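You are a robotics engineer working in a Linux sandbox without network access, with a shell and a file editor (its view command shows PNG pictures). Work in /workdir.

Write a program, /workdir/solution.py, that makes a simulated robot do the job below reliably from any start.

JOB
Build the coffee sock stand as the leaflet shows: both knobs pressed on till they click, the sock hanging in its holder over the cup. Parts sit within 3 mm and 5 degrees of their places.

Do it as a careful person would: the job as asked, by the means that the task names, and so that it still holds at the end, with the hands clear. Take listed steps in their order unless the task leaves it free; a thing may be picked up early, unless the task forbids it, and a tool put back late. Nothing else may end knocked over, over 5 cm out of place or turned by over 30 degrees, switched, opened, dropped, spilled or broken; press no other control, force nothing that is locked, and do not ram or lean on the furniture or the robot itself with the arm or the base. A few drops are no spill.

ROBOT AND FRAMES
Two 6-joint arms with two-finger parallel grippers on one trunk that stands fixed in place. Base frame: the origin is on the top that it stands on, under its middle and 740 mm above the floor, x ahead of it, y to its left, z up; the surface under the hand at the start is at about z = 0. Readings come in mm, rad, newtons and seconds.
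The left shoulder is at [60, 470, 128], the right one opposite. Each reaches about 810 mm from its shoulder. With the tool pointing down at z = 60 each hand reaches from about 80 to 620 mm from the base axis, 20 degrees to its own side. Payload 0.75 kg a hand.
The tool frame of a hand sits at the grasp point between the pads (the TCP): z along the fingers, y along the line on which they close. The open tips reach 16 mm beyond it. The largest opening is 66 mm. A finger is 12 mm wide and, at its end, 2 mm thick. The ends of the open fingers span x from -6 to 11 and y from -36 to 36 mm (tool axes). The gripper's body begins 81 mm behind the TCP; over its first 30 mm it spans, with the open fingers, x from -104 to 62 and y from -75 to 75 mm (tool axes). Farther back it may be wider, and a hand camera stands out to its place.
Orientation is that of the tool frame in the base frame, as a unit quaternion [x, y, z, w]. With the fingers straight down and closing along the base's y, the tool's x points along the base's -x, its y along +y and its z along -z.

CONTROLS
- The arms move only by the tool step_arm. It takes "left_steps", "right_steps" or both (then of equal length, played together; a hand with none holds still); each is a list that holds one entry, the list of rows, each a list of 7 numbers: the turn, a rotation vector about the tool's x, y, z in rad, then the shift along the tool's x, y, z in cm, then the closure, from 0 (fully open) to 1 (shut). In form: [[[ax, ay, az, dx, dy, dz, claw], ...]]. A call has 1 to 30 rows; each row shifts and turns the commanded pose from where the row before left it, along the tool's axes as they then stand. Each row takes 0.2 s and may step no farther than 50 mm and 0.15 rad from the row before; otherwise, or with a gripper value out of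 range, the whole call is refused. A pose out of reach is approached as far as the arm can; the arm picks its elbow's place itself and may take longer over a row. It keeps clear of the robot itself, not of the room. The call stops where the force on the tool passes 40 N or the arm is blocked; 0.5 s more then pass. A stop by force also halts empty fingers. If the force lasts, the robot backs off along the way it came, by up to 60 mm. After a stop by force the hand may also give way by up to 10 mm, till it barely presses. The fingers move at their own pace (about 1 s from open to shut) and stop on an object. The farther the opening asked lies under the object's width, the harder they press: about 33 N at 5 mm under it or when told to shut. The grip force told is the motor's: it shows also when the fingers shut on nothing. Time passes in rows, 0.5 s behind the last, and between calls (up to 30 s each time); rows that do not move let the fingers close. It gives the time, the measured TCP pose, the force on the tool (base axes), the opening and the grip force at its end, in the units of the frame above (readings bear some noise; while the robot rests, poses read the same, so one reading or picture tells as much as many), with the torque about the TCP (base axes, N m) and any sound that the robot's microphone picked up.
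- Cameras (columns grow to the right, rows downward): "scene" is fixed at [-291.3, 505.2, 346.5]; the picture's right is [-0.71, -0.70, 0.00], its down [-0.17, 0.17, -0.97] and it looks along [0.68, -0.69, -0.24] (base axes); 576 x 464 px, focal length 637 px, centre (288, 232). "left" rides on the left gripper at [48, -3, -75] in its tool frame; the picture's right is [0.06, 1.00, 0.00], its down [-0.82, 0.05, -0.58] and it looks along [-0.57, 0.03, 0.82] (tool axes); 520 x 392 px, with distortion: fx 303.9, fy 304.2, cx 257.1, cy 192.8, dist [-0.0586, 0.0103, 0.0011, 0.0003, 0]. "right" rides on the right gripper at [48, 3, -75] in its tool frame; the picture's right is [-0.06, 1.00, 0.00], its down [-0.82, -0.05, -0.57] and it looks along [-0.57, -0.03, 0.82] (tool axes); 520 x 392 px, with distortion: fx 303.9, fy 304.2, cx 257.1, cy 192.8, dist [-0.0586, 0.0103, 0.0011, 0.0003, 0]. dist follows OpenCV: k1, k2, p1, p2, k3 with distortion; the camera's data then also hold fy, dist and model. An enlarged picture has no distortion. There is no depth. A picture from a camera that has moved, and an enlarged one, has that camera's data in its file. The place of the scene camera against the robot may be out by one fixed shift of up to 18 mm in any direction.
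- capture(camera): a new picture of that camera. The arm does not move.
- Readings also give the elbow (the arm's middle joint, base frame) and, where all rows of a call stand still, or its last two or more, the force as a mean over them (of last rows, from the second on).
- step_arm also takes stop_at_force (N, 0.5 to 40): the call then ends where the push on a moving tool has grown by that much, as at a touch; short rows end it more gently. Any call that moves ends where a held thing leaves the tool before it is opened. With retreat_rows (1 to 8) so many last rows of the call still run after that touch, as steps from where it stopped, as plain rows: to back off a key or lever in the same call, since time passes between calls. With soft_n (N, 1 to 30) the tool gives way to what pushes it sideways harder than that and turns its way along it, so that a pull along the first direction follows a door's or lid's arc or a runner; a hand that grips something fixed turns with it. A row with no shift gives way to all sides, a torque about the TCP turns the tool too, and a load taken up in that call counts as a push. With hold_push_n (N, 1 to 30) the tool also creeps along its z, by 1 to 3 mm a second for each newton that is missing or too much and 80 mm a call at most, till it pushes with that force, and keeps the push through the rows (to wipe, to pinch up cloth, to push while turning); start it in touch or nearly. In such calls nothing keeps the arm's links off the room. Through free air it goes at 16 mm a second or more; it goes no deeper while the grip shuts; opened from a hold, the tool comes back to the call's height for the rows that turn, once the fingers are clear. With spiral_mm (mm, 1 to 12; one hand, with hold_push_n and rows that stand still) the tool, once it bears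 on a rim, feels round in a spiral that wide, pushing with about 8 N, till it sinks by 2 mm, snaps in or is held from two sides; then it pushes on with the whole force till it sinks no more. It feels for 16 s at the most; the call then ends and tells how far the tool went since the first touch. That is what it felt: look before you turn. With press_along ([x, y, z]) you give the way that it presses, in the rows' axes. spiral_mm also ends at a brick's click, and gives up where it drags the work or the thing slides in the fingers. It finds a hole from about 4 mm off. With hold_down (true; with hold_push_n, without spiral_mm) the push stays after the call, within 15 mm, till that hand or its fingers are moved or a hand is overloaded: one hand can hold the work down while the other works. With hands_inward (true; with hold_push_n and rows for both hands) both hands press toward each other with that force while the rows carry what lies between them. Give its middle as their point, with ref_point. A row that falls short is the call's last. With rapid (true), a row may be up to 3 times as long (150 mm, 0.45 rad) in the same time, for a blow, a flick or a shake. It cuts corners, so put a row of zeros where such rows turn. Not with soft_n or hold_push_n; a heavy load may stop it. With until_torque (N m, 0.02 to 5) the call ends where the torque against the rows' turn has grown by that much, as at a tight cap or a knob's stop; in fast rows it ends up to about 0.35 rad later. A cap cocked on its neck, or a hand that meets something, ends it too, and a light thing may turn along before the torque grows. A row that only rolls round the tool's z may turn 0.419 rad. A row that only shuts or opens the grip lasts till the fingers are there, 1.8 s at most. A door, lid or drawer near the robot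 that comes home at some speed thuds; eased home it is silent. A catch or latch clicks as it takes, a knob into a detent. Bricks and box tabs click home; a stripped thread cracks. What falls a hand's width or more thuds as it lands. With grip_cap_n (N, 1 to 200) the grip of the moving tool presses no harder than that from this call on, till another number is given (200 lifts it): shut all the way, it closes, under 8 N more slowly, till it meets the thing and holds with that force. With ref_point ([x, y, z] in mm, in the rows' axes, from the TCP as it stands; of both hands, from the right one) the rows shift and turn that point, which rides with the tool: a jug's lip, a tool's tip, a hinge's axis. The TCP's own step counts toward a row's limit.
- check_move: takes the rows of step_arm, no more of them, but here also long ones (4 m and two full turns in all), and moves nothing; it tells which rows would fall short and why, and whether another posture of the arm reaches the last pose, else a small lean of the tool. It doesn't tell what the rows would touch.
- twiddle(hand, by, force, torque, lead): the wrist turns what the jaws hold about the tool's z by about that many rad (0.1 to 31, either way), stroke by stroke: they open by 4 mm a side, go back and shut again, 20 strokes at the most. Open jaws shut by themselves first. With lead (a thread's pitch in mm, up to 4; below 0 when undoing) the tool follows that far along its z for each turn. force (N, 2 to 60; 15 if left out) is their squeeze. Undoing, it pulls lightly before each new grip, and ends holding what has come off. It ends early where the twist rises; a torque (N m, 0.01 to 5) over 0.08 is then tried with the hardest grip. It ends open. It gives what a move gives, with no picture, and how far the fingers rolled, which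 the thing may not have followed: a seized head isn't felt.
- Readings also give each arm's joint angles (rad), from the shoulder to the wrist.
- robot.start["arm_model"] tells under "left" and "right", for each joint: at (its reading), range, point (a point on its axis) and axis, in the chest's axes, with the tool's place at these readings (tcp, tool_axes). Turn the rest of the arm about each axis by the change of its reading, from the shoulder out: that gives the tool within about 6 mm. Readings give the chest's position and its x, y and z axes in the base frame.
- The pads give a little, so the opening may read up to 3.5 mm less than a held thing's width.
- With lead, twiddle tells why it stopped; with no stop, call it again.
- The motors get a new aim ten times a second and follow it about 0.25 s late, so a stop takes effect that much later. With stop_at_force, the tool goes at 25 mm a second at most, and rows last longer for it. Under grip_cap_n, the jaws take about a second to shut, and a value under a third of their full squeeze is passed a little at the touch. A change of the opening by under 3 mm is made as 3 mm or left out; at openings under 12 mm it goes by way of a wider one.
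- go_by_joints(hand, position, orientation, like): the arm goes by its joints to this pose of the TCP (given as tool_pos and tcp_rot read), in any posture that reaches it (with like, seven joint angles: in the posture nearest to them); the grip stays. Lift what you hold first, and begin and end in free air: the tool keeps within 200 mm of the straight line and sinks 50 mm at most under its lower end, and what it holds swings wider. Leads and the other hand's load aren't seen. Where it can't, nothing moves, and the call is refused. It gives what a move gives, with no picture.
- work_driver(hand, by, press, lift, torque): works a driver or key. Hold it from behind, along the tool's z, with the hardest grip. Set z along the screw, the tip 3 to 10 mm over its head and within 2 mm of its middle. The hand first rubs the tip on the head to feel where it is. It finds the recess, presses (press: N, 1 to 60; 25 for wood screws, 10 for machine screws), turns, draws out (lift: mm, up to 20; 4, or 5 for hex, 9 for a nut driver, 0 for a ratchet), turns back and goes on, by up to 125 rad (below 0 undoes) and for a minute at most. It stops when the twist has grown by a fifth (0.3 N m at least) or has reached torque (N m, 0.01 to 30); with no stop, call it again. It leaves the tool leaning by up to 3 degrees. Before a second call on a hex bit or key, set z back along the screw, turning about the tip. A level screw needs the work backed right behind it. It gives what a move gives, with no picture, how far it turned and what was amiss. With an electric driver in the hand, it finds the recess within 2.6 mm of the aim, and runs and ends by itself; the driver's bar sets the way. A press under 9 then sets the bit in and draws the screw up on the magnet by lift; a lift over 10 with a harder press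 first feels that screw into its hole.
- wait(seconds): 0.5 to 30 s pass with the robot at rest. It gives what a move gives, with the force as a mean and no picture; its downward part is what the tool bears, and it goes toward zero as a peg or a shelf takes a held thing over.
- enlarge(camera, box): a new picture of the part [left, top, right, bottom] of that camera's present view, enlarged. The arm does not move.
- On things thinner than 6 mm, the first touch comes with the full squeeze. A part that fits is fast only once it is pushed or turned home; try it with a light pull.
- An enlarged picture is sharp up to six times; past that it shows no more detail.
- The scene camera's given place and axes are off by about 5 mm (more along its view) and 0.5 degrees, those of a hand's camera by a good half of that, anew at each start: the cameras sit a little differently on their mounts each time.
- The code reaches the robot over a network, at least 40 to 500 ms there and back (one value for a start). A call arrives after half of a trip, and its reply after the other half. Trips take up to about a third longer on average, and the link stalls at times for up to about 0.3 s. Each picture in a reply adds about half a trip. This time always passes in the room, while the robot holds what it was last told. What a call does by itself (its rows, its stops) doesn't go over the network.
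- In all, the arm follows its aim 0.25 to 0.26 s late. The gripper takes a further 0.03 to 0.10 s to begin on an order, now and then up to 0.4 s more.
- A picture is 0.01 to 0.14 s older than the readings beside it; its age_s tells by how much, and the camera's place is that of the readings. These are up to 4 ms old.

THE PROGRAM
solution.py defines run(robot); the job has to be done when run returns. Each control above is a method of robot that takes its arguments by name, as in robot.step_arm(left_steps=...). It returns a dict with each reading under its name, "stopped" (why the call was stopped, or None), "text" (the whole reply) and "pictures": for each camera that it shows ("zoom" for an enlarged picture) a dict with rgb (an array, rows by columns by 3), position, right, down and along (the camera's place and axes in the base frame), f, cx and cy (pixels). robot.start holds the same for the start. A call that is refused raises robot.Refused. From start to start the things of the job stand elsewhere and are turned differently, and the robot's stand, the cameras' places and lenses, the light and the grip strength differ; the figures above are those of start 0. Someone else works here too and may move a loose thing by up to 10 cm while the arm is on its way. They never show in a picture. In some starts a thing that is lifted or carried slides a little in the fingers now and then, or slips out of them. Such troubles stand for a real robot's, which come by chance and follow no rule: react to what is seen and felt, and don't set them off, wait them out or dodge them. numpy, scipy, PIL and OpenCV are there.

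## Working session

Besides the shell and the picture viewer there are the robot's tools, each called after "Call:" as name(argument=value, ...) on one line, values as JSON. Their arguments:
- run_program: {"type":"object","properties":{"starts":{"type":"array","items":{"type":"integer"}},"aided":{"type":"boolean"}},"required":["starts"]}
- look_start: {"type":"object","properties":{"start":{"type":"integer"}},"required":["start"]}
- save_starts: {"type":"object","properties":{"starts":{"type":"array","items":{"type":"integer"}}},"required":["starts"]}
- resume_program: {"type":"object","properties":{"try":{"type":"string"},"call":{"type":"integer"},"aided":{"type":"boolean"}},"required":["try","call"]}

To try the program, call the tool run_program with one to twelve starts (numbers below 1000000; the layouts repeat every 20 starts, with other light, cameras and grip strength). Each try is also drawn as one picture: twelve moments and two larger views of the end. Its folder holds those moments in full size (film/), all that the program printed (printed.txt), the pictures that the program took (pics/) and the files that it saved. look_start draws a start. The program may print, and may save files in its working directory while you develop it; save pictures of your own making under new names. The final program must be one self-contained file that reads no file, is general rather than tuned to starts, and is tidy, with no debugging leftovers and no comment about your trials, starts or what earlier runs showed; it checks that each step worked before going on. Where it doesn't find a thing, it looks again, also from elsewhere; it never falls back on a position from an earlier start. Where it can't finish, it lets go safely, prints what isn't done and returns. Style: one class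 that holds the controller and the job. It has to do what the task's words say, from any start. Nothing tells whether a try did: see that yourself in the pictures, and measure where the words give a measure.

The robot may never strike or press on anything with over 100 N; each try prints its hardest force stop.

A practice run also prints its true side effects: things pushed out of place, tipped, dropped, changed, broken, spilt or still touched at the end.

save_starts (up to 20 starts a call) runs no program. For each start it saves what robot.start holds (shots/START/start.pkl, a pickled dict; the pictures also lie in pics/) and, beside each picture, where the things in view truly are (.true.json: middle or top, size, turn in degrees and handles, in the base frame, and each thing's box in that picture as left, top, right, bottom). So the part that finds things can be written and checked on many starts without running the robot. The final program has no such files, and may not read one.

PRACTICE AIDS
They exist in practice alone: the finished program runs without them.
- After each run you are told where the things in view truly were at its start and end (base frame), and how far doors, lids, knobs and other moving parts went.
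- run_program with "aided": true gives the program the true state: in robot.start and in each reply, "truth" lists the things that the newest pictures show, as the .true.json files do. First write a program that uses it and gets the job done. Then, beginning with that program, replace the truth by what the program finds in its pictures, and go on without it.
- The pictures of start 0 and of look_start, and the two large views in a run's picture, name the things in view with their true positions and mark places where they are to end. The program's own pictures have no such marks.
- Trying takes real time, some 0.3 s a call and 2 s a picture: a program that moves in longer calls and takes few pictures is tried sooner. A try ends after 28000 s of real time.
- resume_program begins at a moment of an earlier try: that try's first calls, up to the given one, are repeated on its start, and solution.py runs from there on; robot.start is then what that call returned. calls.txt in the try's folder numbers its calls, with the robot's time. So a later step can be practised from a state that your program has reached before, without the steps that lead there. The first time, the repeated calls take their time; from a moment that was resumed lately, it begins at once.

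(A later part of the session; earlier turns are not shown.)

```bash
cd /workdir/work; cat src/50_core.py
```

```text
# ---------------------------------------------------------------------------
# The controller and the job
# ---------------------------------------------------------------------------

FRICTION = np.array([2.0, 9.0, 5.0, 3.0, 3.0, 4.0]) / 1000     # half of each joint's dead band, rad
STIFFNESS = np.array([43.0, 265.0, 227.0, 10.4, 37.0, 10.4]) * 1000     # N mm per rad
JERK = np.array([0.9, 3.0, 1.5, 1.5, 1.5, 2.0]) / 1000         # how far off a joint stops, rad
SHOULDER = np.eye(6)[1]
WORK_AHEAD, WORK_TURN = 235.0, 19.0     # where the base is easiest to build on: mm, degrees
OFFSET = np.radians([0.8, 0.8, 0.8, 3.0, 1.5, 3.0])            # how far off a joint may read
WOBBLE = np.radians([0.08, 0.12, 0.12, 0.35, 0.25, 0.35])      # and how much that changes as it moves


class StandBuilder:
    """One Kalman filter holds the errors of both arms' joints and cameras and the poses of all
    things; every look at a thing improves them all. Moves are planned on that model.
    A step that goes wrong raises RuntimeError."""

    def __init__(self, robot):
        self.robot = robot
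        self.cover = np.zeros((0, 0))
        self.things, self.heard = [], ""
        self.ground, self.fixtures = UNSEEN, [(MAST, np.eye(4))]
        self.left, self.right = self.arms = [make_arm(robot.start, hand) for hand in HANDS]
        self.note(robot.start)
        for arm in self.arms:
            picture = robot.start["pictures"][arm.name]
            read = pose(robot.start[f"{arm.name}_tool_pos"],
                        Rotation.from_quat(robot.start[f"{arm.name}_tcp_rot"]).as_matrix())
            arm.mount, arm.lens = inverse(read) @ camera_pose(picture), picture
            arm.aim, arm.side, arm.closure = arm.read.copy(), np.zeros(6), 0.0
            arm.offset, arm.wobble, arm.load = np.zeros(6), np.zeros(6), None
            arm.offset_at, arm.wobble_at = self.claim(OFFSET), self.claim(WOBBLE)
            arm.shoulder_at, arm.mount_at = self.claim([3.0] * 3), self.claim([0.005] * 3 + [2.5] * 3)
            inward = -np.sign(arm.shoulder[1]) * 45
            arm.rest = pose(arm.shoulder + 230 * direction(inward) + 200 * UP, tool_axes(inward, 80))
        self.base, self.cup, self.holder, self.sock = map(self.add, ("base", "cup", "holder", "sock"))
        self.posts, self.knobs = ([self.add(name), self.add(name)] for name in ("post", "knob"))
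        self.boards = [self.add("post board", tuple(self.posts)), self.add("sock board", (self.holder, self.sock))]
        self.steps, self.stand_in_doubt = [], False

    # ----- what is known -----

    def claim(self, spreads):
        """Adds unknowns to the filter and gives their place in it."""
        size = len(self.cover)
        self.cover = block_diag(self.cover, np.diag(np.square(spreads)))
        return slice(size, len(self.cover))

    def add(self, name, carries=()):
        thing = Bag(name=name, **vars(KINDS[name]), skin=skin(KINDS[name].shape), at=self.claim([0.0] * 6),
                    pose=np.eye(4), found=False, arm=None, seat=None, tries=0, carries=carries)
        thing.obstacle = [] if carries else thing.shape
        self.things.append(thing)
        return thing

    def suppose(self, thing, frame, arm=None, slack=20.0, height=1.0, lean=0.3, spin=15.0):
        """Forgets what was seen of a thing and takes it to be about there, in that hand or at rest."""
        thing.arm, thing.pose = arm, inverse(self.tool(arm)) @ frame if arm else frame
        self.cover[thing.at, :] = self.cover[:, thing.at] = 0
        self.loosen(thing, slack, height, lean, spin)

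    def loosen(self, thing, slack, height, lean, spin):
        """Allows for a thing having moved by about so much: mm across and up, degrees of lean and spin."""
        frame = self.where(thing)
        back = np.linalg.inv(frame_twists(frame, self.tool(thing.arm)[:3, 3] if thing.arm else frame[:3, 3]))
        own = back * [*np.radians([lean, lean, spin]), slack, slack, height]
        self.cover[thing.at, thing.at] += own @ own.T

    def angles(self, arm):
        return arm.read + arm.offset + arm.wobble

    def tool(self, arm):
        return chain(arm, self.angles(arm)).tool

    def where(self, thing):
        return self.tool(thing.arm) @ thing.pose if thing.arm else thing.pose

    def outline(self, thing):
        return carry(self.where(thing), thing.skin)

    def other(self, arm):
        return self.right if arm is self.left else self.left

    def free_arms(self, place):
        """The arms with an empty hand, the one nearer to this place first."""
        return sorted((arm for arm in self.arms if not arm.load), key=lambda arm: np.linalg.norm(place - arm.shoulder))

    def slopes(self, arm, thing):
        """How each unknown turns and shifts the thing as this hand's camera sees it."""
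        frame = self.where(thing)
        pivot, slopes = frame[:3, 3], np.zeros((6, len(self.cover)))
        if thing.at:
            slopes[:, thing.at] = frame_twists(frame, pivot)
        slopes[:, arm.mount_at] = -frame_twists(self.tool(arm) @ arm.mount, pivot)
        for mover, sign in ((arm, -1), (thing.arm, 1)):
            if mover:
                joints = chain(mover, self.angles(mover))
                for at in (mover.offset_at, mover.wobble_at):
                    slopes[:, at] += sign * twists(joints.axes, joints.points, pivot)
                slopes[3:, mover.shoulder_at] += sign * np.eye(3)
        return slopes

    def learn(self, arm, thing, fit):
        """Takes a fit into the filter. The errors of its edge points are largely shared,
        and the size in a picture tells the distance only roughly."""
        frame, points = self.where(thing), np.vstack([edges.points for edges in fit.found])
        middle, extent = points.mean(0), np.linalg.norm(np.ptp(points, axis=0))
        depth = (middle - (self.tool(arm) @ arm.mount)[:3, 3]) * (0.003 + 1 / extent)
        lever = frame_twists(pose(middle), frame[:3, 3])
        bias = block_diag(np.eye(3) * 0.004 ** 2, np.eye(3) * 0.15 ** 2 + np.outer(depth, depth))
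        miss = np.concatenate([turn_vector(fit.pose @ inverse(frame)), fit.pose[:3, 3] - frame[:3, 3]])
        return self.update(self.slopes(arm, thing), miss, fit.cover * max(1, fit.count / 30) + lever @ bias @ lever.T)

    def update(self, slopes, miss, noise):
        """One step of the filter; false, and no change, if the news lies too far from what was expected."""
        spread = slopes @ self.cover @ slopes.T + noise
        if miss @ np.linalg.solve(spread, miss) > 25:
            return False
        gain = np.linalg.solve(spread, slopes @ self.cover).T
        self.cover = self.cover - gain @ spread @ gain.T
        change = gain @ miss
        for arm in self.arms:
            arm.offset = arm.offset + change[arm.offset_at]
            arm.wobble = arm.wobble + change[arm.wobble_at]
            arm.shoulder = arm.shoulder + change[arm.shoulder_at]
            arm.mount = nudged(arm.mount, change[arm.mount_at])
        for thing in self.things:
            thing.pose = nudged(thing.pose, change[thing.at])
        return True

    def shake(self, arm, amount):
        """Lets the changing part of an arm's errors fade from memory."""
        kept, at = np.exp(-amount), arm.wobble_at
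        arm.wobble = arm.wobble * kept
        self.cover[at, :] *= kept
        self.cover[:, at] *= kept
        self.cover[at, at] += np.diag((1 - kept ** 2) * WOBBLE ** 2)

    def floors(self):
        return [(self.ground, np.eye(4)), *((board.shape, board.pose) for board in self.boards if board.found)]

    def bodies(self, but=()):
        """Shape and pose of all that stands on the floors, except these things and arms."""
        skipped = {id(each) for each in but}
        bodies = self.fixtures + [(each.obstacle, self.where(each)) for each in self.things
                                  if each.found and id(each) not in skipped]
        for arm in self.arms:
            if id(arm) not in skipped:
                joints = chain(arm, self.angles(arm))
                bodies += [(PALM + fingers(arm.width), joints.tool), (links(joints), np.eye(4))]
        return bodies

    # ----- looking -----

    def picture(self, arm, points=None):
        """A picture from the hand's camera, enlarged on these points where that gains anything."""
        if points is not None:
            whole = camera_view(arm.lens, self.tool(arm) @ arm.mount)
            pixels = np.clip(project(whole, points), 0, whole.size)
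            sharpest = whole.focal[0] / np.linalg.norm(points.mean(0) - whole.eye) / 3.5
            size = whole.size * max(1 / 6, sharpest, *((np.ptp(pixels, axis=0) + 10) / whole.size))
            if size[0] < 0.8 * whole.size[0]:
                corner = np.clip((pixels.min(0) + pixels.max(0) - size) / 2, 0.5, whole.size - size - 0.5)
                box = [float(v) for v in (*corner, *(corner + size))]
                return self.robot.enlarge(camera=arm.name, box=box)["pictures"]["zoom"]
        return self.robot.capture(camera=arm.name)["pictures"][arm.name]

    def doubt(self, arm, thing):
        """How far the thing may lean, be turned and be shifted from where this camera expects it."""
        slopes = self.slopes(arm, thing)
        spread = 3 * np.sqrt(np.diag(slopes @ self.cover @ slopes.T))
        return Bag(lean=np.degrees(spread[:2].max()) + 1, spin=np.degrees(spread[2]) + 1, slack=spread[3:].max() + 1)

    def measure(self, arm, thing, pictures, needed=0.45, new=False):
        """Fits a thing in pictures that this hand has just taken; true if it is there."""
        views = [make_view(picture, self.tool(arm) @ arm.mount) for picture in pictures]
        others = self.bodies([thing] if thing.at else self.arms)
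        doubt, guess = self.doubt(arm, thing), self.where(thing)
        fit = fit_shape(views, thing.shape, guess, others, min(doubt.slack, 6), doubt.lean, doubt.spin)
        if doubt.slack > 4 and fit.support < 0.8:
            guess = slide_shape(views[0], thing.shape, guess, others, min(doubt.slack, 15 if new else 60))[1]
            guess = fit_shape(views, thing.shape, guess, others, 6, doubt.lean, doubt.spin).pose
            second = fit_shape(views, thing.shape, guess, others, min(doubt.slack, 6), doubt.lean, doubt.spin)
            fit = max(fit, second, key=lambda each: each.support * each.count)
        fit.views, self.fit = views, fit
        if new and hasattr(thing, "handle") and fit.telling < 12:
            return False
        return fit.support > needed and fit.count > 20 and self.learn(arm, thing, fit)

    def follow(self, arm, thing, pictures):
        """Measures a thing; if it is not where it was, allows for its having moved a little."""
        known = self.cover.copy()
        for share in (0, 0.25, 1):
            self.loosen(thing, *share * np.array((4, 4, 6, 6) if thing.arm else (6, 1, 1, 6)))
            if self.measure(arm, thing, pictures, 0.45 + 0.1 * share):
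                return True
        self.cover = known
        return False

    def shows(self, arm, thing):
        """Whether enough of a thing should be in this hand's view to measure it."""
        view = camera_view(arm.lens, self.tool(arm) @ arm.mount)
        return len(visible_edges(view, thing.shape, self.where(thing), self.bodies([thing]), 2.0).points) > 30

    def watch(self, arm, things, points):
        """Measures those things that show in one picture, enlarged on the points; true if all do."""
        shown = [thing for thing in things if self.shows(arm, thing)]
        pictures = [self.picture(arm, points)] if shown else []
        return sum(self.follow(arm, thing, pictures) for thing in shown) == len(things)

    def look(self, arm, thing):
        return self.watch(arm, [thing], around(self.outline(thing), self.doubt(arm, thing).slack + 5))

    def measure_fingers(self, arm, picture):
        """The fingers in a picture tell how the camera sits on the hand."""
        own = Bag(name="fingers", shape=fingers(arm.width), pose=np.eye(4), arm=arm, at=None)
        return self.measure(arm, own, [picture])

    # ----- moving -----

    def note(self, reply):
        for arm in self.arms:
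            arm.read = arm.zero + arm.sense * np.array(reply[f"{arm.name}_joint angles"])[JOINTS]
            arm.width = max(reply[f"{arm.name}_gripper_width"], 0.0)
            arm.force = np.array(reply[f"{arm.name}_contact_force"], float)
        self.reply, self.heard = reply, self.heard + str(reply.get("heard", ""))

    def send(self, arm, aims, **options):
        """Runs the arm through these aims for its joints."""
        for first in range(0, len(aims), 30):
            part, before = aims[first:first + 30], arm.read
            rows = rows_through([chain(arm, aim).tool for aim in (arm.aim, *part)], arm.closure)
            self.note(self.robot.step_arm(**{f"{arm.name}_steps": [rows]}, **options))
            self.shake(arm, 0.02 + 2 * np.linalg.norm(arm.read - before))
            arm.aim = part[-1]
            if self.reply["stopped"] or "out of reach" in self.reply["text"] or np.abs(arm.aim - arm.read).max() > 0.4:
                arm.aim, arm.side = arm.read.copy(), np.zeros(6)
                raise RuntimeError(f"the {arm.name} arm was stopped: {self.reply['stopped'] or 'it fell short'}")

    def reaches(self, arm, path):
        """Whether the robot would follow this path of true joint angles to its end."""
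        aims = np.array(path[::-1 - len(path) // 30][::-1]) + arm.aim - self.angles(arm)
        rows = rows_through([chain(arm, aim).tool for aim in (arm.aim, *aims)], arm.closure)
        return "short" not in self.robot.check_move(**{f"{arm.name}_steps": [rows]})["text"]

    def steer(self, arm, path):
        """Follows a path of true joint angles, each joint's aim leading by its friction."""
        aims, aim, last = [], arm.aim, self.angles(arm)
        for angles in path:
            side = np.clip(arm.side + (angles - last) / 0.0015, -1, 1)
            aim = aim + angles - last + FRICTION * (side - arm.side)
            aims.append(aim)
            last, arm.side = angles, side
        self.send(arm, aims + aims[-1:])

    def glide(self, arm, goal, pace=15.0):
        """Moves the tool on a straight line, by about pace mm a row."""
        path = [arm_angles(arm, frame) for frame in line(self.tool(arm), goal, pace)]
        if min(joint_room(arm, angles) for angles in path) < -0.09:
            raise RuntimeError(f"the {arm.name} hand does not reach there")
        self.steer(arm, path)

    def settle(self, arm, goal, within, points=((0, 0, 0),), hover=0.0):
        """Brings these points of the tool to their places at the goal, by as few joints as will do,
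        for each one sticks and slips. With hover, the tool stays about so far above, lined up for
        its shoulder alone to lower it. True if that is met within so many mm."""
        for _ in range(10):
            now, lever = self.angles(arm), self.lever(arm)
            joints = chain(arm, now + SHOULDER * hover / lever)
            spots, share = carry(joints.tool, points), len(points) ** -0.5
            miss = np.concatenate([share * (carry(goal, points) - spots).ravel(),
                                   20 * turn_vector(goal @ inverse(joints.tool)), [0]])
            if np.linalg.norm(miss) > 35:
                raise RuntimeError(f"the {arm.name} hand is far from its aim")
            slopes = np.vstack([*(share * twists(joints.axes, joints.points, spot)[3:] for spot in spots),
                                20 * joints.axes.T, SHOULDER * lever * (0.15 if hover else 0)])
            moves = []
            for used in (list(each) for count in range(7) for each in combinations(range(6), count)):
                move = np.zeros(6)
                move[used] = np.linalg.lstsq(slopes[:, used], miss, rcond=None)[0]
                left, move[1] = miss - slopes @ move, 0 if hover else move[1]
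                if not move.any() and np.linalg.norm(left[:-4]) < within and left @ left < 4 * within ** 2:
                    return True
                jerk = JERK * (move != 0) + 0.2 * FRICTION * (move * arm.side < 0)
                moves.append((left @ left + np.sum((slopes * jerk) ** 2), move))
            move = min(moves, key=lambda each: each[0])[1]
            if not move.any():
                return True
            self.steer(arm, sweep(arm, [now, now + move], 6.0))
            if np.linalg.norm(arm.force) > 26:
                raise RuntimeError(f"the {arm.name} hand has met something")
        return False

    def lever(self, arm):
        return np.linalg.norm((self.tool(arm)[:3, 3] - arm.shoulder)[:2])

    def sink(self, arm, depth, spare):
        """Lowers the tool by its shoulder alone, the aim running ahead by spare mm at most."""
        bottom, before = self.tool(arm)[2, 3] - depth, self.tool(arm)[2, 3]
        while depth > 1 and spare > 0:
            now, step = self.angles(arm), min(depth + 0.5, 6.0)
            self.steer(arm, [now + SHOULDER * share * step / self.lever(arm) for share in (0.33, 0.67, 1)])
            if arm.aim[1] - arm.read[1] > 2 * FRICTION[1] or self.tool(arm)[2, 3] < before - 2:
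                spare -= step - (depth - (self.tool(arm)[2, 3] - bottom))
            depth = self.tool(arm)[2, 3] - bottom

    def relax(self, arm):
        """Takes back whatever push the arm has built up."""
        lead = np.clip(arm.aim - arm.read, -FRICTION, FRICTION)
        arm.side = lead / FRICTION
        self.send(arm, list(np.linspace(arm.aim, arm.read + lead, 4)[1:]))

    def set_width(self, arm, width):
        closure = float(np.clip(1 - width / OPEN_WIDTH, 0, 1))
        if closure != arm.closure:
            arm.closure = closure
            self.send(arm, [arm.aim] * 7)

    def gaps(self, arm, path, width=None, load=None, but=()):
        """The least gaps of the arm, with a load (thing, pose in the hand), to the floors,
        to what stands on them, and to the arm's own foot."""
        points = skin(PALM + fingers(arm.width if width is None else width))
        margins = np.clip(0.1 * (5 - points[:, 2]), 0, 8)
        if load:
            points = np.vstack([points, carry(load[1], load[0].skin)])
            margins, but = np.concatenate([margins, np.zeros(len(load[0].skin))]), [*but, load[0]]
        postures = [chain(arm, angles) for angles in path]
        hand = np.vstack([carry(joints.tool, points) for joints in postures])
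        swept = np.vstack([hand, *map(link_middles, postures)])
        margins = np.concatenate([np.tile(margins, len(path)), np.tile(LINK_RADII, len(path))])
        return np.array([*(min(np.min(distances(shape, frame, swept) - margins) for shape, frame in bodies)
                           for bodies in (self.floors(), self.bodies([arm, *but]))),
                         distances(ARM_FOOT, pose(arm.shoulder * [1, 1, 0]), hand).min()])

    def travel(self, arm, goal):
        """Takes the tool to a pose by a way that keeps clear of everything."""
        load = (arm.load, arm.load.pose) if arm.load else None
        start, end = self.angles(arm), arm_angles(arm, goal)
        needed = np.minimum([21, 21, 12], self.gaps(arm, [start, end], load=load)) - 1
        clear = (sweep(arm, stops, 25.0, eased=True) for share in (1.0, 0.5) for stops in ways(arm, start, end)
                 if np.all(self.gaps(arm, sweep(arm, stops, 20.0), load=load) >= np.minimum(needed, share * needed)))
        for path in islice(clear, 5 if joint_room(arm, end) > -0.09 else 0):
            if self.reaches(arm, path):
                return self.steer(arm, path)
        raise RuntimeError(f"the {arm.name} arm finds no free way")

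    def park(self, arm):
        if np.linalg.norm((self.tool(arm) - arm.rest)[:3, 3]) > 30:
            self.travel(arm, arm.rest)

    def take_view(self, arm, points, but=(), distance=230.0, dip=50.0, aside=0.0, keep_off=20.0, anew=False):
        """Brings the hand's camera to where it sees these points about so, past its own fingers,
        and with anew from another side than now; false if there is no such place."""
        spot, points = (points.min(0) + points.max(0)) / 2, points[::1 + len(points) // 80]
        ahead, now = heading(spot - arm.shoulder) + aside, heading(spot - (self.tool(arm) @ arm.mount)[:3, 3])
        others, best = self.bodies([arm, *but]), (np.inf, None, None)
        choices = [(abs(aside) / 60 + abs(steeper) / 20 + 2 * np.log(farther) + abs(raised - 10) / 60 + 0.2 * (width == 0),
                    aside, steeper, farther, raised, width)
                   for aside in range(-120, 121, 15) if not anew or 50 < abs(wrap(ahead + aside - now)) < 130
                   for steeper in (0, -10, 10, -20, 20) for farther in (1, 1.2, 1.5)
                   for raised in (3, 10, 17) for width in (OPEN_WIDTH, 0)]
        for cost, aside, steeper, farther, raised, width in sorted(choices):
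            if cost >= best[0]:
                break
            axes = tool_axes(ahead + aside, dip + steeper + 35 - raised)
            eye = spot - distance * farther * direction(ahead + aside, dip + steeper)
            tool = pose(eye - axes @ arm.mount[:3, 3], axes)
            angles, view = arm_angles(arm, tool), camera_view(arm.lens, tool @ arm.mount)
            if joint_room(arm, angles) < 0.05:
                continue
            depth = cast([*others, (fingers(width), tool)], eye, unit(points - eye))[0]
            cost += 6 * np.mean((depth < np.linalg.norm(points - eye, axis=1) - 3) | ~inside(view, project(view, points), 10))
            if cost < best[0] and self.gaps(arm, [angles], width).min() > keep_off:
                best = cost, tool, width
        if best[1] is not None:
            self.set_width(arm, best[2])
            self.travel(arm, best[1])
        return best[1] is not None
```

```bash
cd /workdir/work; cat src/60_find.py src/70_hands.py
```

```text
    # ----- finding -----

    def room(self, thing, frame):
        """How far a thing would be from all others if it stood there."""
        points = carry(frame, thing.skin)
        return min(distances(shape, place, points).min() for shape, place in self.bodies([thing, *self.arms]))

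    def crowding(self, thing, points):
        """The share of these points that lie in or close to other things."""
        return np.mean(np.min([distances(shape, place, points) for shape, place in self.bodies([thing])], 0) < 3)

    def level(self, thing, frame, margin=0.0):
        """The height of the floor under a thing standing there; nan if it straddles a board's edge."""
        points = carry(frame, thing.skin)
        foot = points[points[:, 2] < points[:, 2].min() + 2] * [1, 1, 0] + UP * BOARD_TOP / 2
        gaps = np.min([distances(board.shape, board.pose, foot) for board in self.boards], 0)
        return BOARD_TOP if gaps.max() < -0.8 * margin else 0.0 if gaps.min() > margin else np.nan

    def lay(self, thing):
        """Takes a newly found thing to rest on the floor beneath it, if that fits how it was seen."""
        level, rest, frame = self.level(thing, thing.pose), thing.rest, thing.pose
        if not thing.laid and not np.isnan(level):
            slopes = np.zeros((3, len(self.cover)))
            slopes[:, thing.at] = frame_twists(frame, frame[:3, 3])[[0, 1, 5]]
            miss = [*turn_between(frame[:3, :3] @ rest.pose[2, :3], UP)[:2], level + rest.pose[2, 3] - frame[2, 3]]
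            thing.laid = self.update(slopes, np.array(miss), np.diag(np.square([*np.radians([rest.lean] * 2), rest.play])))

    def spot(self, arm, thing, picture, middle, radius):
        """Searches a whole picture for a thing, and tests the likeliest places in enlarged ones."""
        view, others = make_view(picture, self.tool(arm) @ arm.mount), self.bodies([thing])
        tries = [each for rest in thing.rests for each in search_shape(view, thing, rest, others, middle, radius)]
        tested, on_table = [], thing is self.base or bool(thing.carries)
        for each in sorted(tries, key=lambda each: -each.score):
            if each.score < 0.14 or len(tested) == 4:
                break
            frame, points = each.pose, carry(each.pose, thing.skin)
            if (any(np.abs(points - earlier).max() < 25 for earlier in tested)
                    or exposure(view, each.rest.sketch or thing.shape, frame, others) < 0.7
                    or not on_table and self.crowding(thing, points) > 0.2):
                continue
            tested.append(points)
            if each.rest.sketch:
                points = np.vstack([carry(frame @ pose(yaw=yaw), thing.skin) for yaw in range(0, 360, 45)])
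            elif fit_shape([view], thing.shape, frame, others, 8, 5, 12).support < 0.4:
                continue
            enlarged = self.picture(arm, around(points, 20))
            if each.rest.sketch:
                frame = turn_to_handle(make_view(enlarged, view.frame), thing, frame, others)
            if on_table:
                self.suppose(thing, shifted(frame, -BOARD_TOP / 2 * UP), slack=40)
            else:
                self.suppose(thing, frame, slack=40, height=5 + each.rest.play, lean=each.rest.lean)
            thing.score = each.score
            if self.measure(arm, thing, [enlarged], 0.5, new=True):
                thing.found, thing.laid, thing.rest = True, False, each.rest
                return

    def find(self, things, near=None):
        """Looks over the table from one place after another till these things are found."""
        patch = np.array([(x, y, 0) for x in range(-150, 151, 50) for y in range(-150, 151, 50)])
        places = [(self.left, (300, -20, 0)), (self.left, (300, 190, 0)),
                  (self.right, (300, -290, 0)), (self.right, (300, -40, 0))]
        if near is not None:
            places.insert(0, (self.free_arms(near)[0], near * [1, 1, 0]))
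        for aside, dip in ((0, 65), (40, 55), (-40, 55), (15, 45)):
            for arm, place in places:
                self.park(self.other(arm))
                if arm.load or not self.take_view(arm, place + patch, (), 400, dip, aside):
                    continue
                picture = self.picture(arm)
                for thing in things:
                    carried = [each.pose[:3, 3] for each in thing.carries if each.found]
                    if not thing.found and len(carried) == len(thing.carries):
                        self.spot(arm, thing, picture, *((np.mean(carried, 0), 140) if carried else (place, 230)))
                if all(thing.found for thing in things):
                    return
        raise RuntimeError("not found: " + ", ".join(thing.name for thing in things if not thing.found))

    def locate(self, thing):
        """Has a close look at a thing that is in no hand, and searches for it if it is not there."""
        for aside in (0, 45, -45, 0):
            if not thing.found:
                self.find([thing], thing.pose[:3, 3])
                self.lay(thing)
            for arm in self.free_arms(thing.pose[:3, 3]):
                self.park(self.other(arm))
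                if self.take_view(arm, self.outline(thing), [thing], 280 if thing is self.base else 230, 55, aside):
                    thing.found = self.look(arm, thing)
                    if thing.found:
                        return self.lay(thing)
                    break
        raise RuntimeError(f"the {thing.name} is not seen well")

    def stand_back(self, arm):
        self.measure_fingers(arm, arm.lens)
        self.glide(arm, shifted(self.tool(arm), 40 * UP - 50 * direction(np.degrees(arm.read[0]))))
        self.park(arm)

    def survey(self):
        """Finds the kit, then lets both hands look at the base, which tells how their joints read."""
        self.find([self.base, *self.posts, self.cup, *self.knobs, self.holder, self.sock, *self.boards])
        for board in self.boards:
            quarters = [board.pose @ pose(yaw=yaw) for yaw in range(0, 360, 90)]
            frame = min(quarters, key=lambda frame: sum(
                np.linalg.norm(carry(frame, board.places) - each.pose[:3, 3], axis=1).min() for each in board.carries))
            board.obstacle = [Bag(**{**vars(part), "frame": inverse(board.pose) @ frame @ part.frame})
                              for part in board.fittings]
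        farthest = max(self.outline(thing)[:, 0].max() for thing in (self.base, *self.boards))
        self.fixtures.append((LEAFLET, pose((farthest + 15, 0, 0))))
        self.ground = TABLE
        for arm in self.arms[::-1]:
            self.park(self.other(arm))
            for aside in (-35, 35):
                if self.take_view(arm, self.outline(self.base), [self.base], 270, 55, aside):
                    picture = self.picture(arm)
                    self.measure_fingers(arm, picture)
                    self.follow(arm, self.base, [picture])
        for thing in (*self.posts, self.cup, *self.knobs, self.holder, self.sock):
            self.lay(thing)
        self.posts.sort(key=lambda post: abs(post.pose[1, 3] - self.base.pose[1, 3]))

    # ----- taking and setting down -----

    def risk(self, arm, thing, tool, lift):
        """How close the hand comes to other things when it takes or leaves a thing in this pose."""
        path = [arm_angles(arm, stop) for stop in (*stops_at(tool, lift), tool @ pose((0, 0, -STAND_OFF / 2)))]
        gaps = self.gaps(arm, path, thing.opening, but=[thing, self.other(arm)])
        return np.inf if gaps.min() < 0.3 else np.sum([0, 6, 2] * np.maximum(1 - gaps / 15, 0) ** 2)

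    def plan(self, thing, start, goals, rise):
        """The easiest arm, grasp and goal for taking a thing from the start to one of the goals."""
        efforts, risks = {}, {}

        def rate(known, arm, tool, lift):
            key = (arm.name, lift, (tool.round(2) + 0.0).tobytes())
            if key not in known:
                known[key] = effort(arm, tool, lift) if known is efforts else self.risk(arm, thing, tool, lift)
            return known[key]

        choices = []
        for arm in self.free_arms(start[:3, 3]):
            for hold in thing.grasps:
                take = (arm, start @ hold.pose, thing.lift)
                if rate(efforts, *take) < np.inf:
                    for goal in goals:
                        put = (arm, goal @ hold.pose, rise)
                        choices.append((hold.cost + 0.6 * rate(efforts, *take) + rate(efforts, *put), take, put, hold, goal))
        best = Bag(cost=np.inf)
        for cost, take, put, hold, goal in sorted(choices, key=lambda each: each[0]):
            if cost >= best.cost:
                break
            cost += rate(risks, *take)
            if cost < best.cost and cost + rate(risks, *put) < best.cost:
                best = Bag(cost=cost + rate(risks, *put), arm=take[0], hold=hold.pose, goal=goal)
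        return best

    def stop_over(self, thing, goals, rise):
        """The best plan for setting a thing down turned, so that the next grasp takes it to a goal."""
        best, middle = Bag(total=np.inf), self.outline(thing).mean(0)
        for shift in ((0, 0, 0), *(30 * direction(a) for a in range(0, 360, 90))):
            for spin in range(0, 360, 30):
                via = shifted(turned(thing.pose, np.radians(spin) * UP, middle), shift)
                if self.room(thing, via) > 12 and self.level(thing, via, 5) == self.level(thing, thing.pose):
                    onward = self.plan(thing, via, goals, rise).cost
                    if onward < best.total:
                        first = self.plan(thing, thing.pose, [via], thing.lift)
                        first.total = first.cost + onward
                        best = min(best, first, key=lambda each: each.total)
            if best.total < 4:
                break
        return best

    def take(self, arm, thing, hold):
        """Grips a thing and lifts it free."""
        self.park(self.other(arm))
        self.set_width(arm, thing.opening)
        expected = self.outline(thing)
        self.travel(arm, thing.pose @ hold @ pose((0, 0, -STAND_OFF)))
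        if not self.look(arm, thing) or np.abs(self.outline(thing) - expected).max() > 20:
            raise RuntimeError(f"the {thing.name} is no longer where it was")
        self.glide(arm, thing.pose @ hold @ pose((0, 0, -thing.near - 3)))
        if not self.look(arm, thing):
            self.draw_back(arm, thing)
            raise RuntimeError(f"the {thing.name} is no longer where it was")
        self.settle(arm, thing.pose @ hold @ pose((0, 0, -thing.near)), 2.0)
        self.glide(arm, thing.pose @ hold @ pose((0, 0, -2)), 5)
        self.settle(arm, thing.pose @ hold, 1.5)
        self.set_width(arm, 0)
        self.relax(arm)
        if not self.gripped(arm, thing):
            self.draw_back(arm, thing)
            raise RuntimeError(f"the fingers missed the {thing.name}")
        held = inverse(self.tool(arm)) @ thing.pose
        held[1, 3] -= carry(held, hold[:3, 3])[1]
        thing.home, thing.seat, arm.load = thing.pose, None, thing
        self.suppose(thing, self.tool(arm) @ held, arm, slack=1.5, height=1.5, lean=2, spin=3)
        top = shifted(self.tool(arm), thing.lift * UP)
        self.glide(arm, top, 8)
        if self.tool(arm)[2, 3] < top[2, 3] - 5:
            self.glide(arm, top, 8)
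        self.check_hold(arm)

    def gripped(self, arm, thing):
        return arm.width > 2.5 and abs(arm.width - thing.width) < 4.5

    def check_hold(self, arm):
        """Makes sure that the load is still in the fingers, and measures how it sits there.
        If it seems to have slid far, the other hand has a look, too."""
        thing, eye, before = arm.load, self.other(arm), self.outline(arm.load)
        if arm.width < 2.5:
            raise RuntimeError(f"the {thing.name} has slipped out of the fingers")
        self.loosen(thing, 0.3, 0.3, 0.3, 0.3)
        if not self.look(arm, thing):
            known = self.cover.copy()
            self.loosen(thing, 6, 6, 12, 12)
            if not self.look(arm, thing):
                self.cover = known
        if thing is not self.base and np.abs(self.outline(thing) - before).max() > 15:
            self.loosen(thing, 2, 2, 6, 6)
            if self.take_view(eye, self.outline(thing), [thing], 280, 35, keep_off=35):
                self.look(eye, thing)
                self.park(eye)

    def draw_back(self, arm, thing):
        """Opens the fingers and takes them back along their length, as far as the arm reaches."""
        self.set_width(arm, thing.opening)
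        goals = [self.tool(arm) @ pose((0, 0, -back)) for back in np.arange(STAND_OFF, 0, -10)]
        self.glide(arm, next((goal for goal in goals if joint_room(arm, arm_angles(arm, goal)) > 0), goals[-1]), 10)

    def let_go(self, arm, frame):
        """Opens the fingers on a load that now rests there, and draws the hand back."""
        thing = arm.load
        self.relax(arm)
        arm.load = None
        self.suppose(thing, frame, slack=1.5, height=1.0, lean=0.7, spin=3)
        self.draw_back(arm, thing)

    def lower(self, arm, frame):
        """Lowers the load till it rests about there, and lets it go."""
        thing = arm.load
        self.sink(arm, self.where(thing)[2, 3] - frame[2, 3] + 2, 4)
        now = self.where(thing)
        spin = turn_vector(now @ inverse(frame)) * UP
        self.let_go(arm, shifted(turned(frame, spin, frame[:3, 3]), (now - frame)[:3, 3] * [1, 1, 0]))
        self.loosen(thing, 3, 0, 0, 3)

    def set_down(self, arm, frame):
        thing = arm.load
        self.travel(arm, shifted(frame, thing.lift * UP) @ inverse(thing.pose))
        self.check_hold(arm)
        over = shifted(frame, (thing.entry + 5) * UP) @ inverse(thing.pose)
        self.glide(arm, over, 8)
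        self.settle(arm, over, 1.0, [thing.pose[:3, 3]])
        self.glide(arm, shifted(frame, 5 * UP) @ inverse(thing.pose), 4)
        self.lower(arm, frame)

    def press(self, arm):
        """Pushes straight down, harder and harder, till there is a click."""
        joints, start = chain(arm, self.angles(arm)), arm.aim
        per_newton = -twists(joints.axes, joints.points, joints.tool[:3, 3])[5] / STIFFNESS
        for force in range(4, 37, 3):
            if self.clicked():
                break
            try:
                self.send(arm, list(np.linspace(arm.aim, start + force * per_newton, 4)[1:]))
            except RuntimeError:
                break
            drift = (self.tool(arm) - joints.tool)[:3, 3] * [1, 1, 0]
            start = start + 0.7 * (arm_angles(arm, shifted(self.tool(arm), -drift)) - self.angles(arm))
        self.relax(arm)

    def press_home(self, knob, seat):
        """Presses on the top of a knob that sits loose on its pin, with a finger on each side of its crown."""
        def tool(arm, dip, height):
            top = carry(knob.pose, (KNOB_CROWN + height) * UP)
            return pose(top, tool_axes(heading(top - arm.shoulder), dip)) @ pose((0, 0, -16))

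        cost, arm, dip = min(((effort(arm, tool(arm, dip, 0), 30) + self.risk(arm, knob, tool(arm, dip, 0), 30)
                               - dip / 60, arm, dip) for arm in self.arms for dip in (85, 75, 65, 55, 45)),
                             key=lambda each: each[0])
        if cost == np.inf:
            raise RuntimeError("no way to press the knob")
        self.park(self.other(arm))
        self.travel(arm, tool(arm, dip, 30))
        self.set_width(arm, 13)
        if not self.look(arm, knob):
            raise RuntimeError("the knob is no longer where it was")
        self.glide(arm, tool(arm, dip, 10), 8)
        self.settle(arm, tool(arm, dip, 0), 1.0, [(0, 0, 16)], hover=7)
        self.sink(arm, (self.tool(arm) - tool(arm, dip, -2))[2, 3], 3)
        self.press(arm)
        self.glide(arm, shifted(self.tool(arm), 30 * UP), 8)
        if self.clicked():
            self.suppose(knob, self.place(seat), slack=1, height=0.5, lean=0.7, spin=3)
        elif not (self.inspect(knob, seat) and self.misfit(knob, seat).over < 1):
            raise RuntimeError("the knob did not click")
        knob.seat = seat

    def clicked(self):
        return "snap" in self.heard or "click" in self.heard

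    def recover(self):
        """Brings the empty hands clear after a mishap; a load that is still in its hand stays there."""
        for arm in self.arms:
            self.relax(arm)
            if arm.load and arm.width < 2.5:
                thing, arm.load = arm.load, None
                self.suppose(thing, self.where(thing))
                thing.found = False
                self.draw_back(arm, thing)
        for arm in self.arms:
            if not arm.load:
                self.park(arm)
```

```bash
cd /workdir/work; cat src/80_job.py; cat ed.py mk.sh res.sh x_all.py x_res.py
```

```text
    # ----- the job -----

    def place(self, seat):
        """Where a part is to rest: its place on the base, shifted as the parts that guide it are."""
        base = upright(self.base.pose) @ pose(yaw=0 if abs(wrap(yaw_of(self.base.pose) - WORK_TURN)) < 90 else 180)
        goal, guides = base @ seat.pose, [each for each in seat.on if each.name == seat.on[0].name and each.seat]
        for guide in guides:
            level = UP * (seat.pose[2, 3] - guide.seat.pose[2, 3])
            goal = shifted(goal, (carry(guide.pose, level) - carry(base @ guide.seat.pose, level)) / len(guides))
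        return goal

    def misfit(self, thing, seat):
        """How far a thing is beside and over its place (mm), and how far it leans and is turned (degrees)."""
        off = inverse(self.place(seat)) @ self.where(thing)
        spin = 0.0 if thing.spins == AROUND else abs(wrap(yaw_of(off), 360 / len(thing.spins)))
        return Bag(beside=np.hypot(off[0, 3], off[1, 3]), over=np.max((carry(off, seat.keys) - seat.keys)[:, 2]),
                   lean=tilt_of(off), spin=spin)

    def sits(self, thing, seat, leniency=1.0):
        misfit = self.misfit(thing, seat)
        return max(misfit.beside / seat.leeway, misfit.over / 2.8, misfit.lean / 4, misfit.spin / 3) < leniency

    def zone(self, thing, seat, frames):
        """The points that matter of a part in these poses and of what it is to rest on."""
        points = np.vstack([carry(frame, thing.skin) for frame in frames] + [self.outline(each) for each in seat.on])
        return points[np.linalg.norm(points[:, None] - carry(self.place(seat), seat.keys), axis=2).min(1) < seat.zone]

    def inspect(self, thing, seat, leniency=1.0):
        """Measures a part against what it rests on, with each free hand's camera; true if it sits well."""
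        seen = False
        self.loosen(thing, 1, 1, 1, 2)
        for arm in self.free_arms(thing.pose[:3, 3]):
            self.park(self.other(arm))
            zone = self.zone(thing, seat, [thing.pose])
            if self.take_view(arm, zone, [thing, *seat.on], seat.distance, seat.dip + 10, self.bearing(arm, seat)):
                picture = self.picture(arm, around(zone, 10))
                seen |= [self.follow(arm, each, [picture]) for each in (*seat.on, thing)][-1]
        return seen and self.sits(thing, seat, leniency)

    def bearing(self, arm, seat):
        """From how far aside this hand is to look at a place: along the handle, if the part has one."""
        place = self.place(seat)
        return wrap(yaw_of(place) - heading(place[:3, 3] - arm.shoulder), 180) if seat.pose[0, 1] else 0.0

    def line_up(self, arm, seat, goal, zone):
        """Brings the load just over its place, with the other hand looking on from two sides."""
        thing, eye, zoom = arm.load, self.other(arm), around(zone, 10)
        if not any([self.watch(hand, seat.on, zoom) for hand in (eye, arm)]):
            self.stand_in_doubt = True
            raise RuntimeError(f"the place for the {thing.name} is not seen")
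        self.glide(arm, goal(thing.entry + 12), 8)
        for hand in (arm, eye):
            self.watch(hand, [*seat.on, thing], zoom)
        if self.take_view(eye, zone, [thing, *seat.on], seat.distance, seat.dip, self.bearing(eye, seat), 35, anew=True):
            self.watch(eye, [*seat.on, thing], zoom)
        for _ in range(4):
            met = self.settle(arm, goal(thing.entry), seat.within, carry(thing.pose, seat.keys), hover=7)
            before = carry(self.where(thing), seat.keys)
            self.watch(eye, [thing], zoom)
            if met and np.abs(carry(self.where(thing), seat.keys) - before)[:, :2].max() < seat.within:
                break

    def seat_load(self, arm, seat, spin):
        """Lowers the load into its place and lets it go; if it lands on a rim, lifts it and aims anew."""
        thing, eye = arm.load, self.other(arm)

        def over(height):
            return shifted(self.place(seat) @ pose(yaw=spin), height * UP)

        def goal(height):
            return over(height) @ inverse(thing.pose)

        self.travel(arm, goal(seat.rise))
        self.check_hold(arm)
        zone = self.zone(thing, seat, [over(0), over(thing.entry + 12)])
        self.take_view(eye, zone, [thing, *seat.on], seat.distance, seat.dip, -20 * np.sign(self.bearing(eye, seat)), 35)
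        zoom = around(zone, 10)
        for _ in range(6):
            self.line_up(arm, seat, goal, zone)
            self.sink(arm, self.misfit(thing, seat).over - max(thing.entry - 8, 0.5), 9 if thing.entry > 6 else 3)
            self.loosen(thing, 0.3, 1.0, 0.3, 0.3)
            self.watch(eye, [thing], zoom)
            if self.misfit(thing, seat).over < max(thing.entry - 3.5, 4):
                break
            self.relax(arm)
            self.glide(arm, goal(thing.entry + 25), 8)
            self.check_hold(arm)
        else:
            raise RuntimeError(f"the {thing.name} does not go into its place")
        if self.misfit(thing, seat).over > seat.loose + 4:
            self.glide(arm, goal(seat.loose + 1), 4)
            self.sink(arm, self.misfit(thing, seat).over - seat.loose + 1.5, 5)
            self.watch(eye, [thing], zoom)
        self.let_go(arm, over(seat.loose))
        self.loosen(thing, 0.5, 2, 1, 1)
        self.watch(eye, seat.on, zoom)
        if self.watch(eye, [thing], zoom) and not seat.loose and self.sits(thing, seat):
            thing.seat = seat

    def awaits_press(self, thing, seat):
        misfit = self.misfit(thing, seat)
        return seat.loose and misfit.beside < 4 and misfit.over < thing.entry - 2 and misfit.lean < 12

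    def pick_up(self, thing, seat):
        """Takes a part with a grasp that brings it to its place, or else sets it down better turned."""
        goals = [self.place(seat) @ pose(yaw=spin) for spin in thing.spins]
        plan = self.plan(thing, thing.pose, goals, seat.rise)
        first = self.stop_over(thing, goals, seat.rise) if plan.cost > 7 else Bag(total=np.inf)
        if first.total + 2 < plan.cost:
            self.take(first.arm, thing, first.hold)
            self.set_down(first.arm, first.goal)
        elif plan.cost < np.inf:
            self.take(plan.arm, thing, plan.hold)
        else:
            raise RuntimeError(f"no way to take the {thing.name} to its place")

    def bring(self, arm, seat):
        """Takes the load to its place, or puts it back if it no longer sits in the hand so that it gets there."""
        thing = arm.load
        tools = {spin: self.place(seat) @ pose(yaw=spin) @ inverse(thing.pose) for spin in thing.spins}
        cost, spin = min((min(effort(arm, tool, seat.rise), 99) + min(self.risk(arm, thing, tool, seat.rise), 15), spin)
                         for spin, tool in tools.items())
        if cost < 99:
            self.seat_load(arm, seat, spin)
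        else:
            self.set_down(arm, thing.home)

    def install(self, thing, seat):
        """One try at bringing a part to its place, from wherever it is."""
        for arm in self.arms:
            if arm.load and arm.load is not thing:
                self.set_down(arm, arm.load.home)
        if not thing.arm:
            self.locate(thing)
            if self.misfit(thing, seat).beside < 8 and self.inspect(thing, seat) and not seat.loose:
                thing.seat = seat
            elif not self.awaits_press(thing, seat):
                self.heard = ""
                self.pick_up(thing, seat)
        if thing.arm:
            self.bring(thing.arm, seat)
        if self.awaits_press(thing, seat):
            self.press_home(thing, seat)
        for arm in self.arms:
            self.park(arm)

    def board_gap(self, frame):
        """How far the base would be from the boards if it stood there."""
        points = carry(frame, self.base.skin) * [1, 1, 0] + UP * BOARD_TOP / 2
        return min(distances(board.shape, board.pose, points).min() for board in self.boards)

    def set_base(self, base, seat):
        """One try at sliding the base between the boards, to where both hands reach all round it."""
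        if base.arm:
            self.lower(base.arm, pose(self.where(base)[:3, 3] * [1, 1, 0], yaw=yaw_of(self.where(base))))
        self.locate(base)
        start = pose(base.pose[:3, 3] * [1, 1, 0], yaw=yaw_of(base.pose))
        yaw = yaw_of(start) + wrap(WORK_TURN - yaw_of(start), 180)
        goal = max((pose((WORK_AHEAD, y, 0), yaw=yaw) for y in range(-160, 161, 5)), key=self.board_gap)
        if np.abs(carry(start, base.skin) - carry(goal, base.skin)).max() < 18:
            base.seat = seat
            return
        vias = [start[:3, 3], *(goal[:3, 3] + (x, y, 0) for x in (0, -40, 40, 80, 120) for y in range(-30, 31, 10))]
        routes = [[start, pose(via, start[:3, :3]), pose(via, goal[:3, :3]), goal] for via in vias]

        def cost(route):
            frames = [frame for a, b in zip(route, route[1:]) for frame in line(a, b, 20.0)]
            return sum(0.5 + max(0.0, 12 - self.board_gap(frame)) ** 2 / 20 for frame in frames)

        route = min(routes, key=cost)
        plan = self.plan(base, base.pose, [goal], base.lift)
        if plan.cost == np.inf:
            raise RuntimeError("no way to move the base")
        self.take(plan.arm, base, plan.hold)
        for last, stop in zip(route, route[1:]):
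            if not np.allclose(last, stop):
                self.glide(plan.arm, shifted(stop, base.lift * UP) @ plan.hold, 12)
                self.loosen(base, 2, 2, 2, 6)
                self.check_hold(plan.arm)
        self.lower(plan.arm, goal)

    def check_stand(self):
        """Finds the base anew, and sees whether the parts on it are still in their places."""
        parts = [thing for thing, _ in self.steps[1:] if thing.seat]
        before = self.place(self.steps[0][1])
        self.loosen(self.base, 3, 0.5, 0.3, 2)
        self.locate(self.base)
        move = self.place(self.steps[0][1]) @ inverse(before)
        for thing in parts:
            self.suppose(thing, move @ thing.pose, slack=3, height=1, lean=1, spin=3)
        for thing in parts:
            covered = any(each is thing for other in parts for each in other.seat.on)
            if not covered and not thing.seat.loose and not self.inspect(thing, thing.seat, 1.5):
                thing.seat = None
        if not parts:
            self.base.seat = None
        self.stand_in_doubt = False

    def leaflet(self):
        """The leaflet's steps: each part with its place on the base and what it rests on."""
        def seat(place, on, rise, zone, keys=((0, 0, 0),), yaw=0.0, **special):
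            usual = dict(within=0.5, leeway=3.5, loose=0.0, distance=220.0, dip=35.0)
            return Bag(pose=pose(place, yaw=yaw), on=on, rise=rise, zone=zone, keys=np.array(keys, float),
                       **{**usual, **special})

        top, ends = BASE_TOP + POST_SHOULDER, (SPAN, -SPAN)
        return [(self.base, seat((0, 0, 0), [], 0, 0)),
                *((post, seat((x, 0, BASE_TOP), [self.base], 43, 70, [(0, 0, -TENON)]))
                  for post, x in zip(self.posts, ends)),
                (self.cup, seat((0, 0, BASE_TOP), [self.base], 31, 85, yaw=HANDLE_TURN, within=1.0, dip=50)),
                (self.holder, seat((0, 0, top), self.posts, 50, 52, [(x, 0, 0) for x in ends], distance=250, dip=25)),
                *((knob, seat((x, 0, top + HOLDER_THICK), [post, self.holder], 38, 52, loose=3.5, distance=190, dip=20))
                  for knob, post, x in zip(self.knobs, self.posts, ends)),
                (self.sock, seat((0, 0, top + HOLDER_THICK), [self.holder], 122, 105, yaw=HANDLE_TURN,
                                 within=0.8, leeway=2.2, distance=250))]

    def attempt(self, step, *details):
        """Runs a step; true if it went without a mishap. After one, the arms are brought to order."""
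        try:
            step(*details)
            return True
        except (RuntimeError, self.robot.Refused) as trouble:
            print(f"Mishap: {trouble}")
            if step != self.recover:
                self.attempt(self.recover)
            return False

    def build(self):
        """Works through the leaflet, always at the first step that is not done, and checks the whole at the end."""
        for arm in self.arms:
            self.attempt(self.stand_back, arm)
        if not any(self.attempt(self.survey) for _ in range(3)):
            return
        self.steps = self.leaflet()
        while left := [(thing, seat) for thing, seat in self.steps if not thing.seat]:
            thing, seat = left[0]
            thing.tries += 1
            if thing.tries > 10:
                return
            if self.stand_in_doubt:
                self.attempt(self.check_stand)
            else:
                self.attempt(self.set_base if thing is self.base else self.install, thing, seat)
            if all(thing.seat for thing, _ in self.steps):
                self.attempt(self.check_stand)

    def finish(self):
        """Puts down whatever is still held, brings the hands clear, and tells how the job stands."""
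        for arm in self.arms:
            for _ in range(2):
                if arm.load:
                    self.attempt(self.set_down, arm, arm.load.home)
            if arm.load:
                self.attempt(self.lower, arm, arm.load.home)
        for arm in self.arms:
            self.attempt(self.park, arm)
        undone = [thing.name for thing in self.things if not thing.carries and not thing.seat]
        print("Not done: " + ", ".join(undone) + " not in place." if undone else "The stand is built.")


def run(robot):
    builder = StandBuilder(robot)
    builder.build()
    builder.finish()
C='src/50_core.py'; F='src/60_find.py'; H='src/70_hands.py'; J='src/80_job.py'; K='src/25_parts.py'; V='src/30_vision.py'; A='src/40_arm.py'
def sub(f,a,b,n=1):
    s=open(f).read(); assert s.count(a)>=1,(f,a); assert n==0 or s.count(a)==n,(f,a,s.count(a)); open(f,'w').write(s.replace(a,b))
def cut(f,a,b,new):
    s=open(f).read(); i=s.index(a); j=s.index(b,i) if b else len(s); open(f,'w').write(s[:i]+new+s[j:])
cd /workdir/work; cat src/*.py harness.py "$@" > ../solution.py; python -c "compile(open('/workdir/solution.py').read(),'s','exec')"
# usage: res.sh RUN CALL
cd /workdir/work
echo "STATE='/workdir/runs/$1/state_$2.pkl'; CALL=$2" > x_tmp.py
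sh mk.sh x_tmp.py ${3:-x_res.py}
def run(robot):
    s=Dev(robot)
    try: s.build()
    except Exception: P(traceback.format_exc()); print(traceback.format_exc()[-150:])
    s.finish()
def run(robot):
    s=Dev.__new__(Dev); s.kept=[]; s.sent=[]; s.robot=Spy(robot)
    vars(s).update(pickle.load(open(STATE,'rb')))
    s.robot.n=CALL; s.heard=''
    for t in s.things:
        rest=getattr(t,'rest',None); vars(t).update(vars(KINDS[t.name])); t.skin=skin(t.shape); t.tries=0
    s.steps=s.leaflet()
    for t,seat in s.steps:
        if t.seat: t.seat=seat
    s.note(robot.start); s.survey=Bag; s.stand_back=id
    del_survey=Dev.save
    def save(tag,n):
        d={k:v for k,v in vars(s).items() if k not in('robot','kept','sent','fit','reply','views','survey','save','stand_back')}
        pickle.dump(d,open('state_%s.pkl'%tag,'wb')); P('=== SAVED',n,'call',s.robot.n)
    s.save=save
    try: s.build()
    except Exception: P(traceback.format_exc()); print(traceback.format_exc()[-400:])
    s.finish()
```

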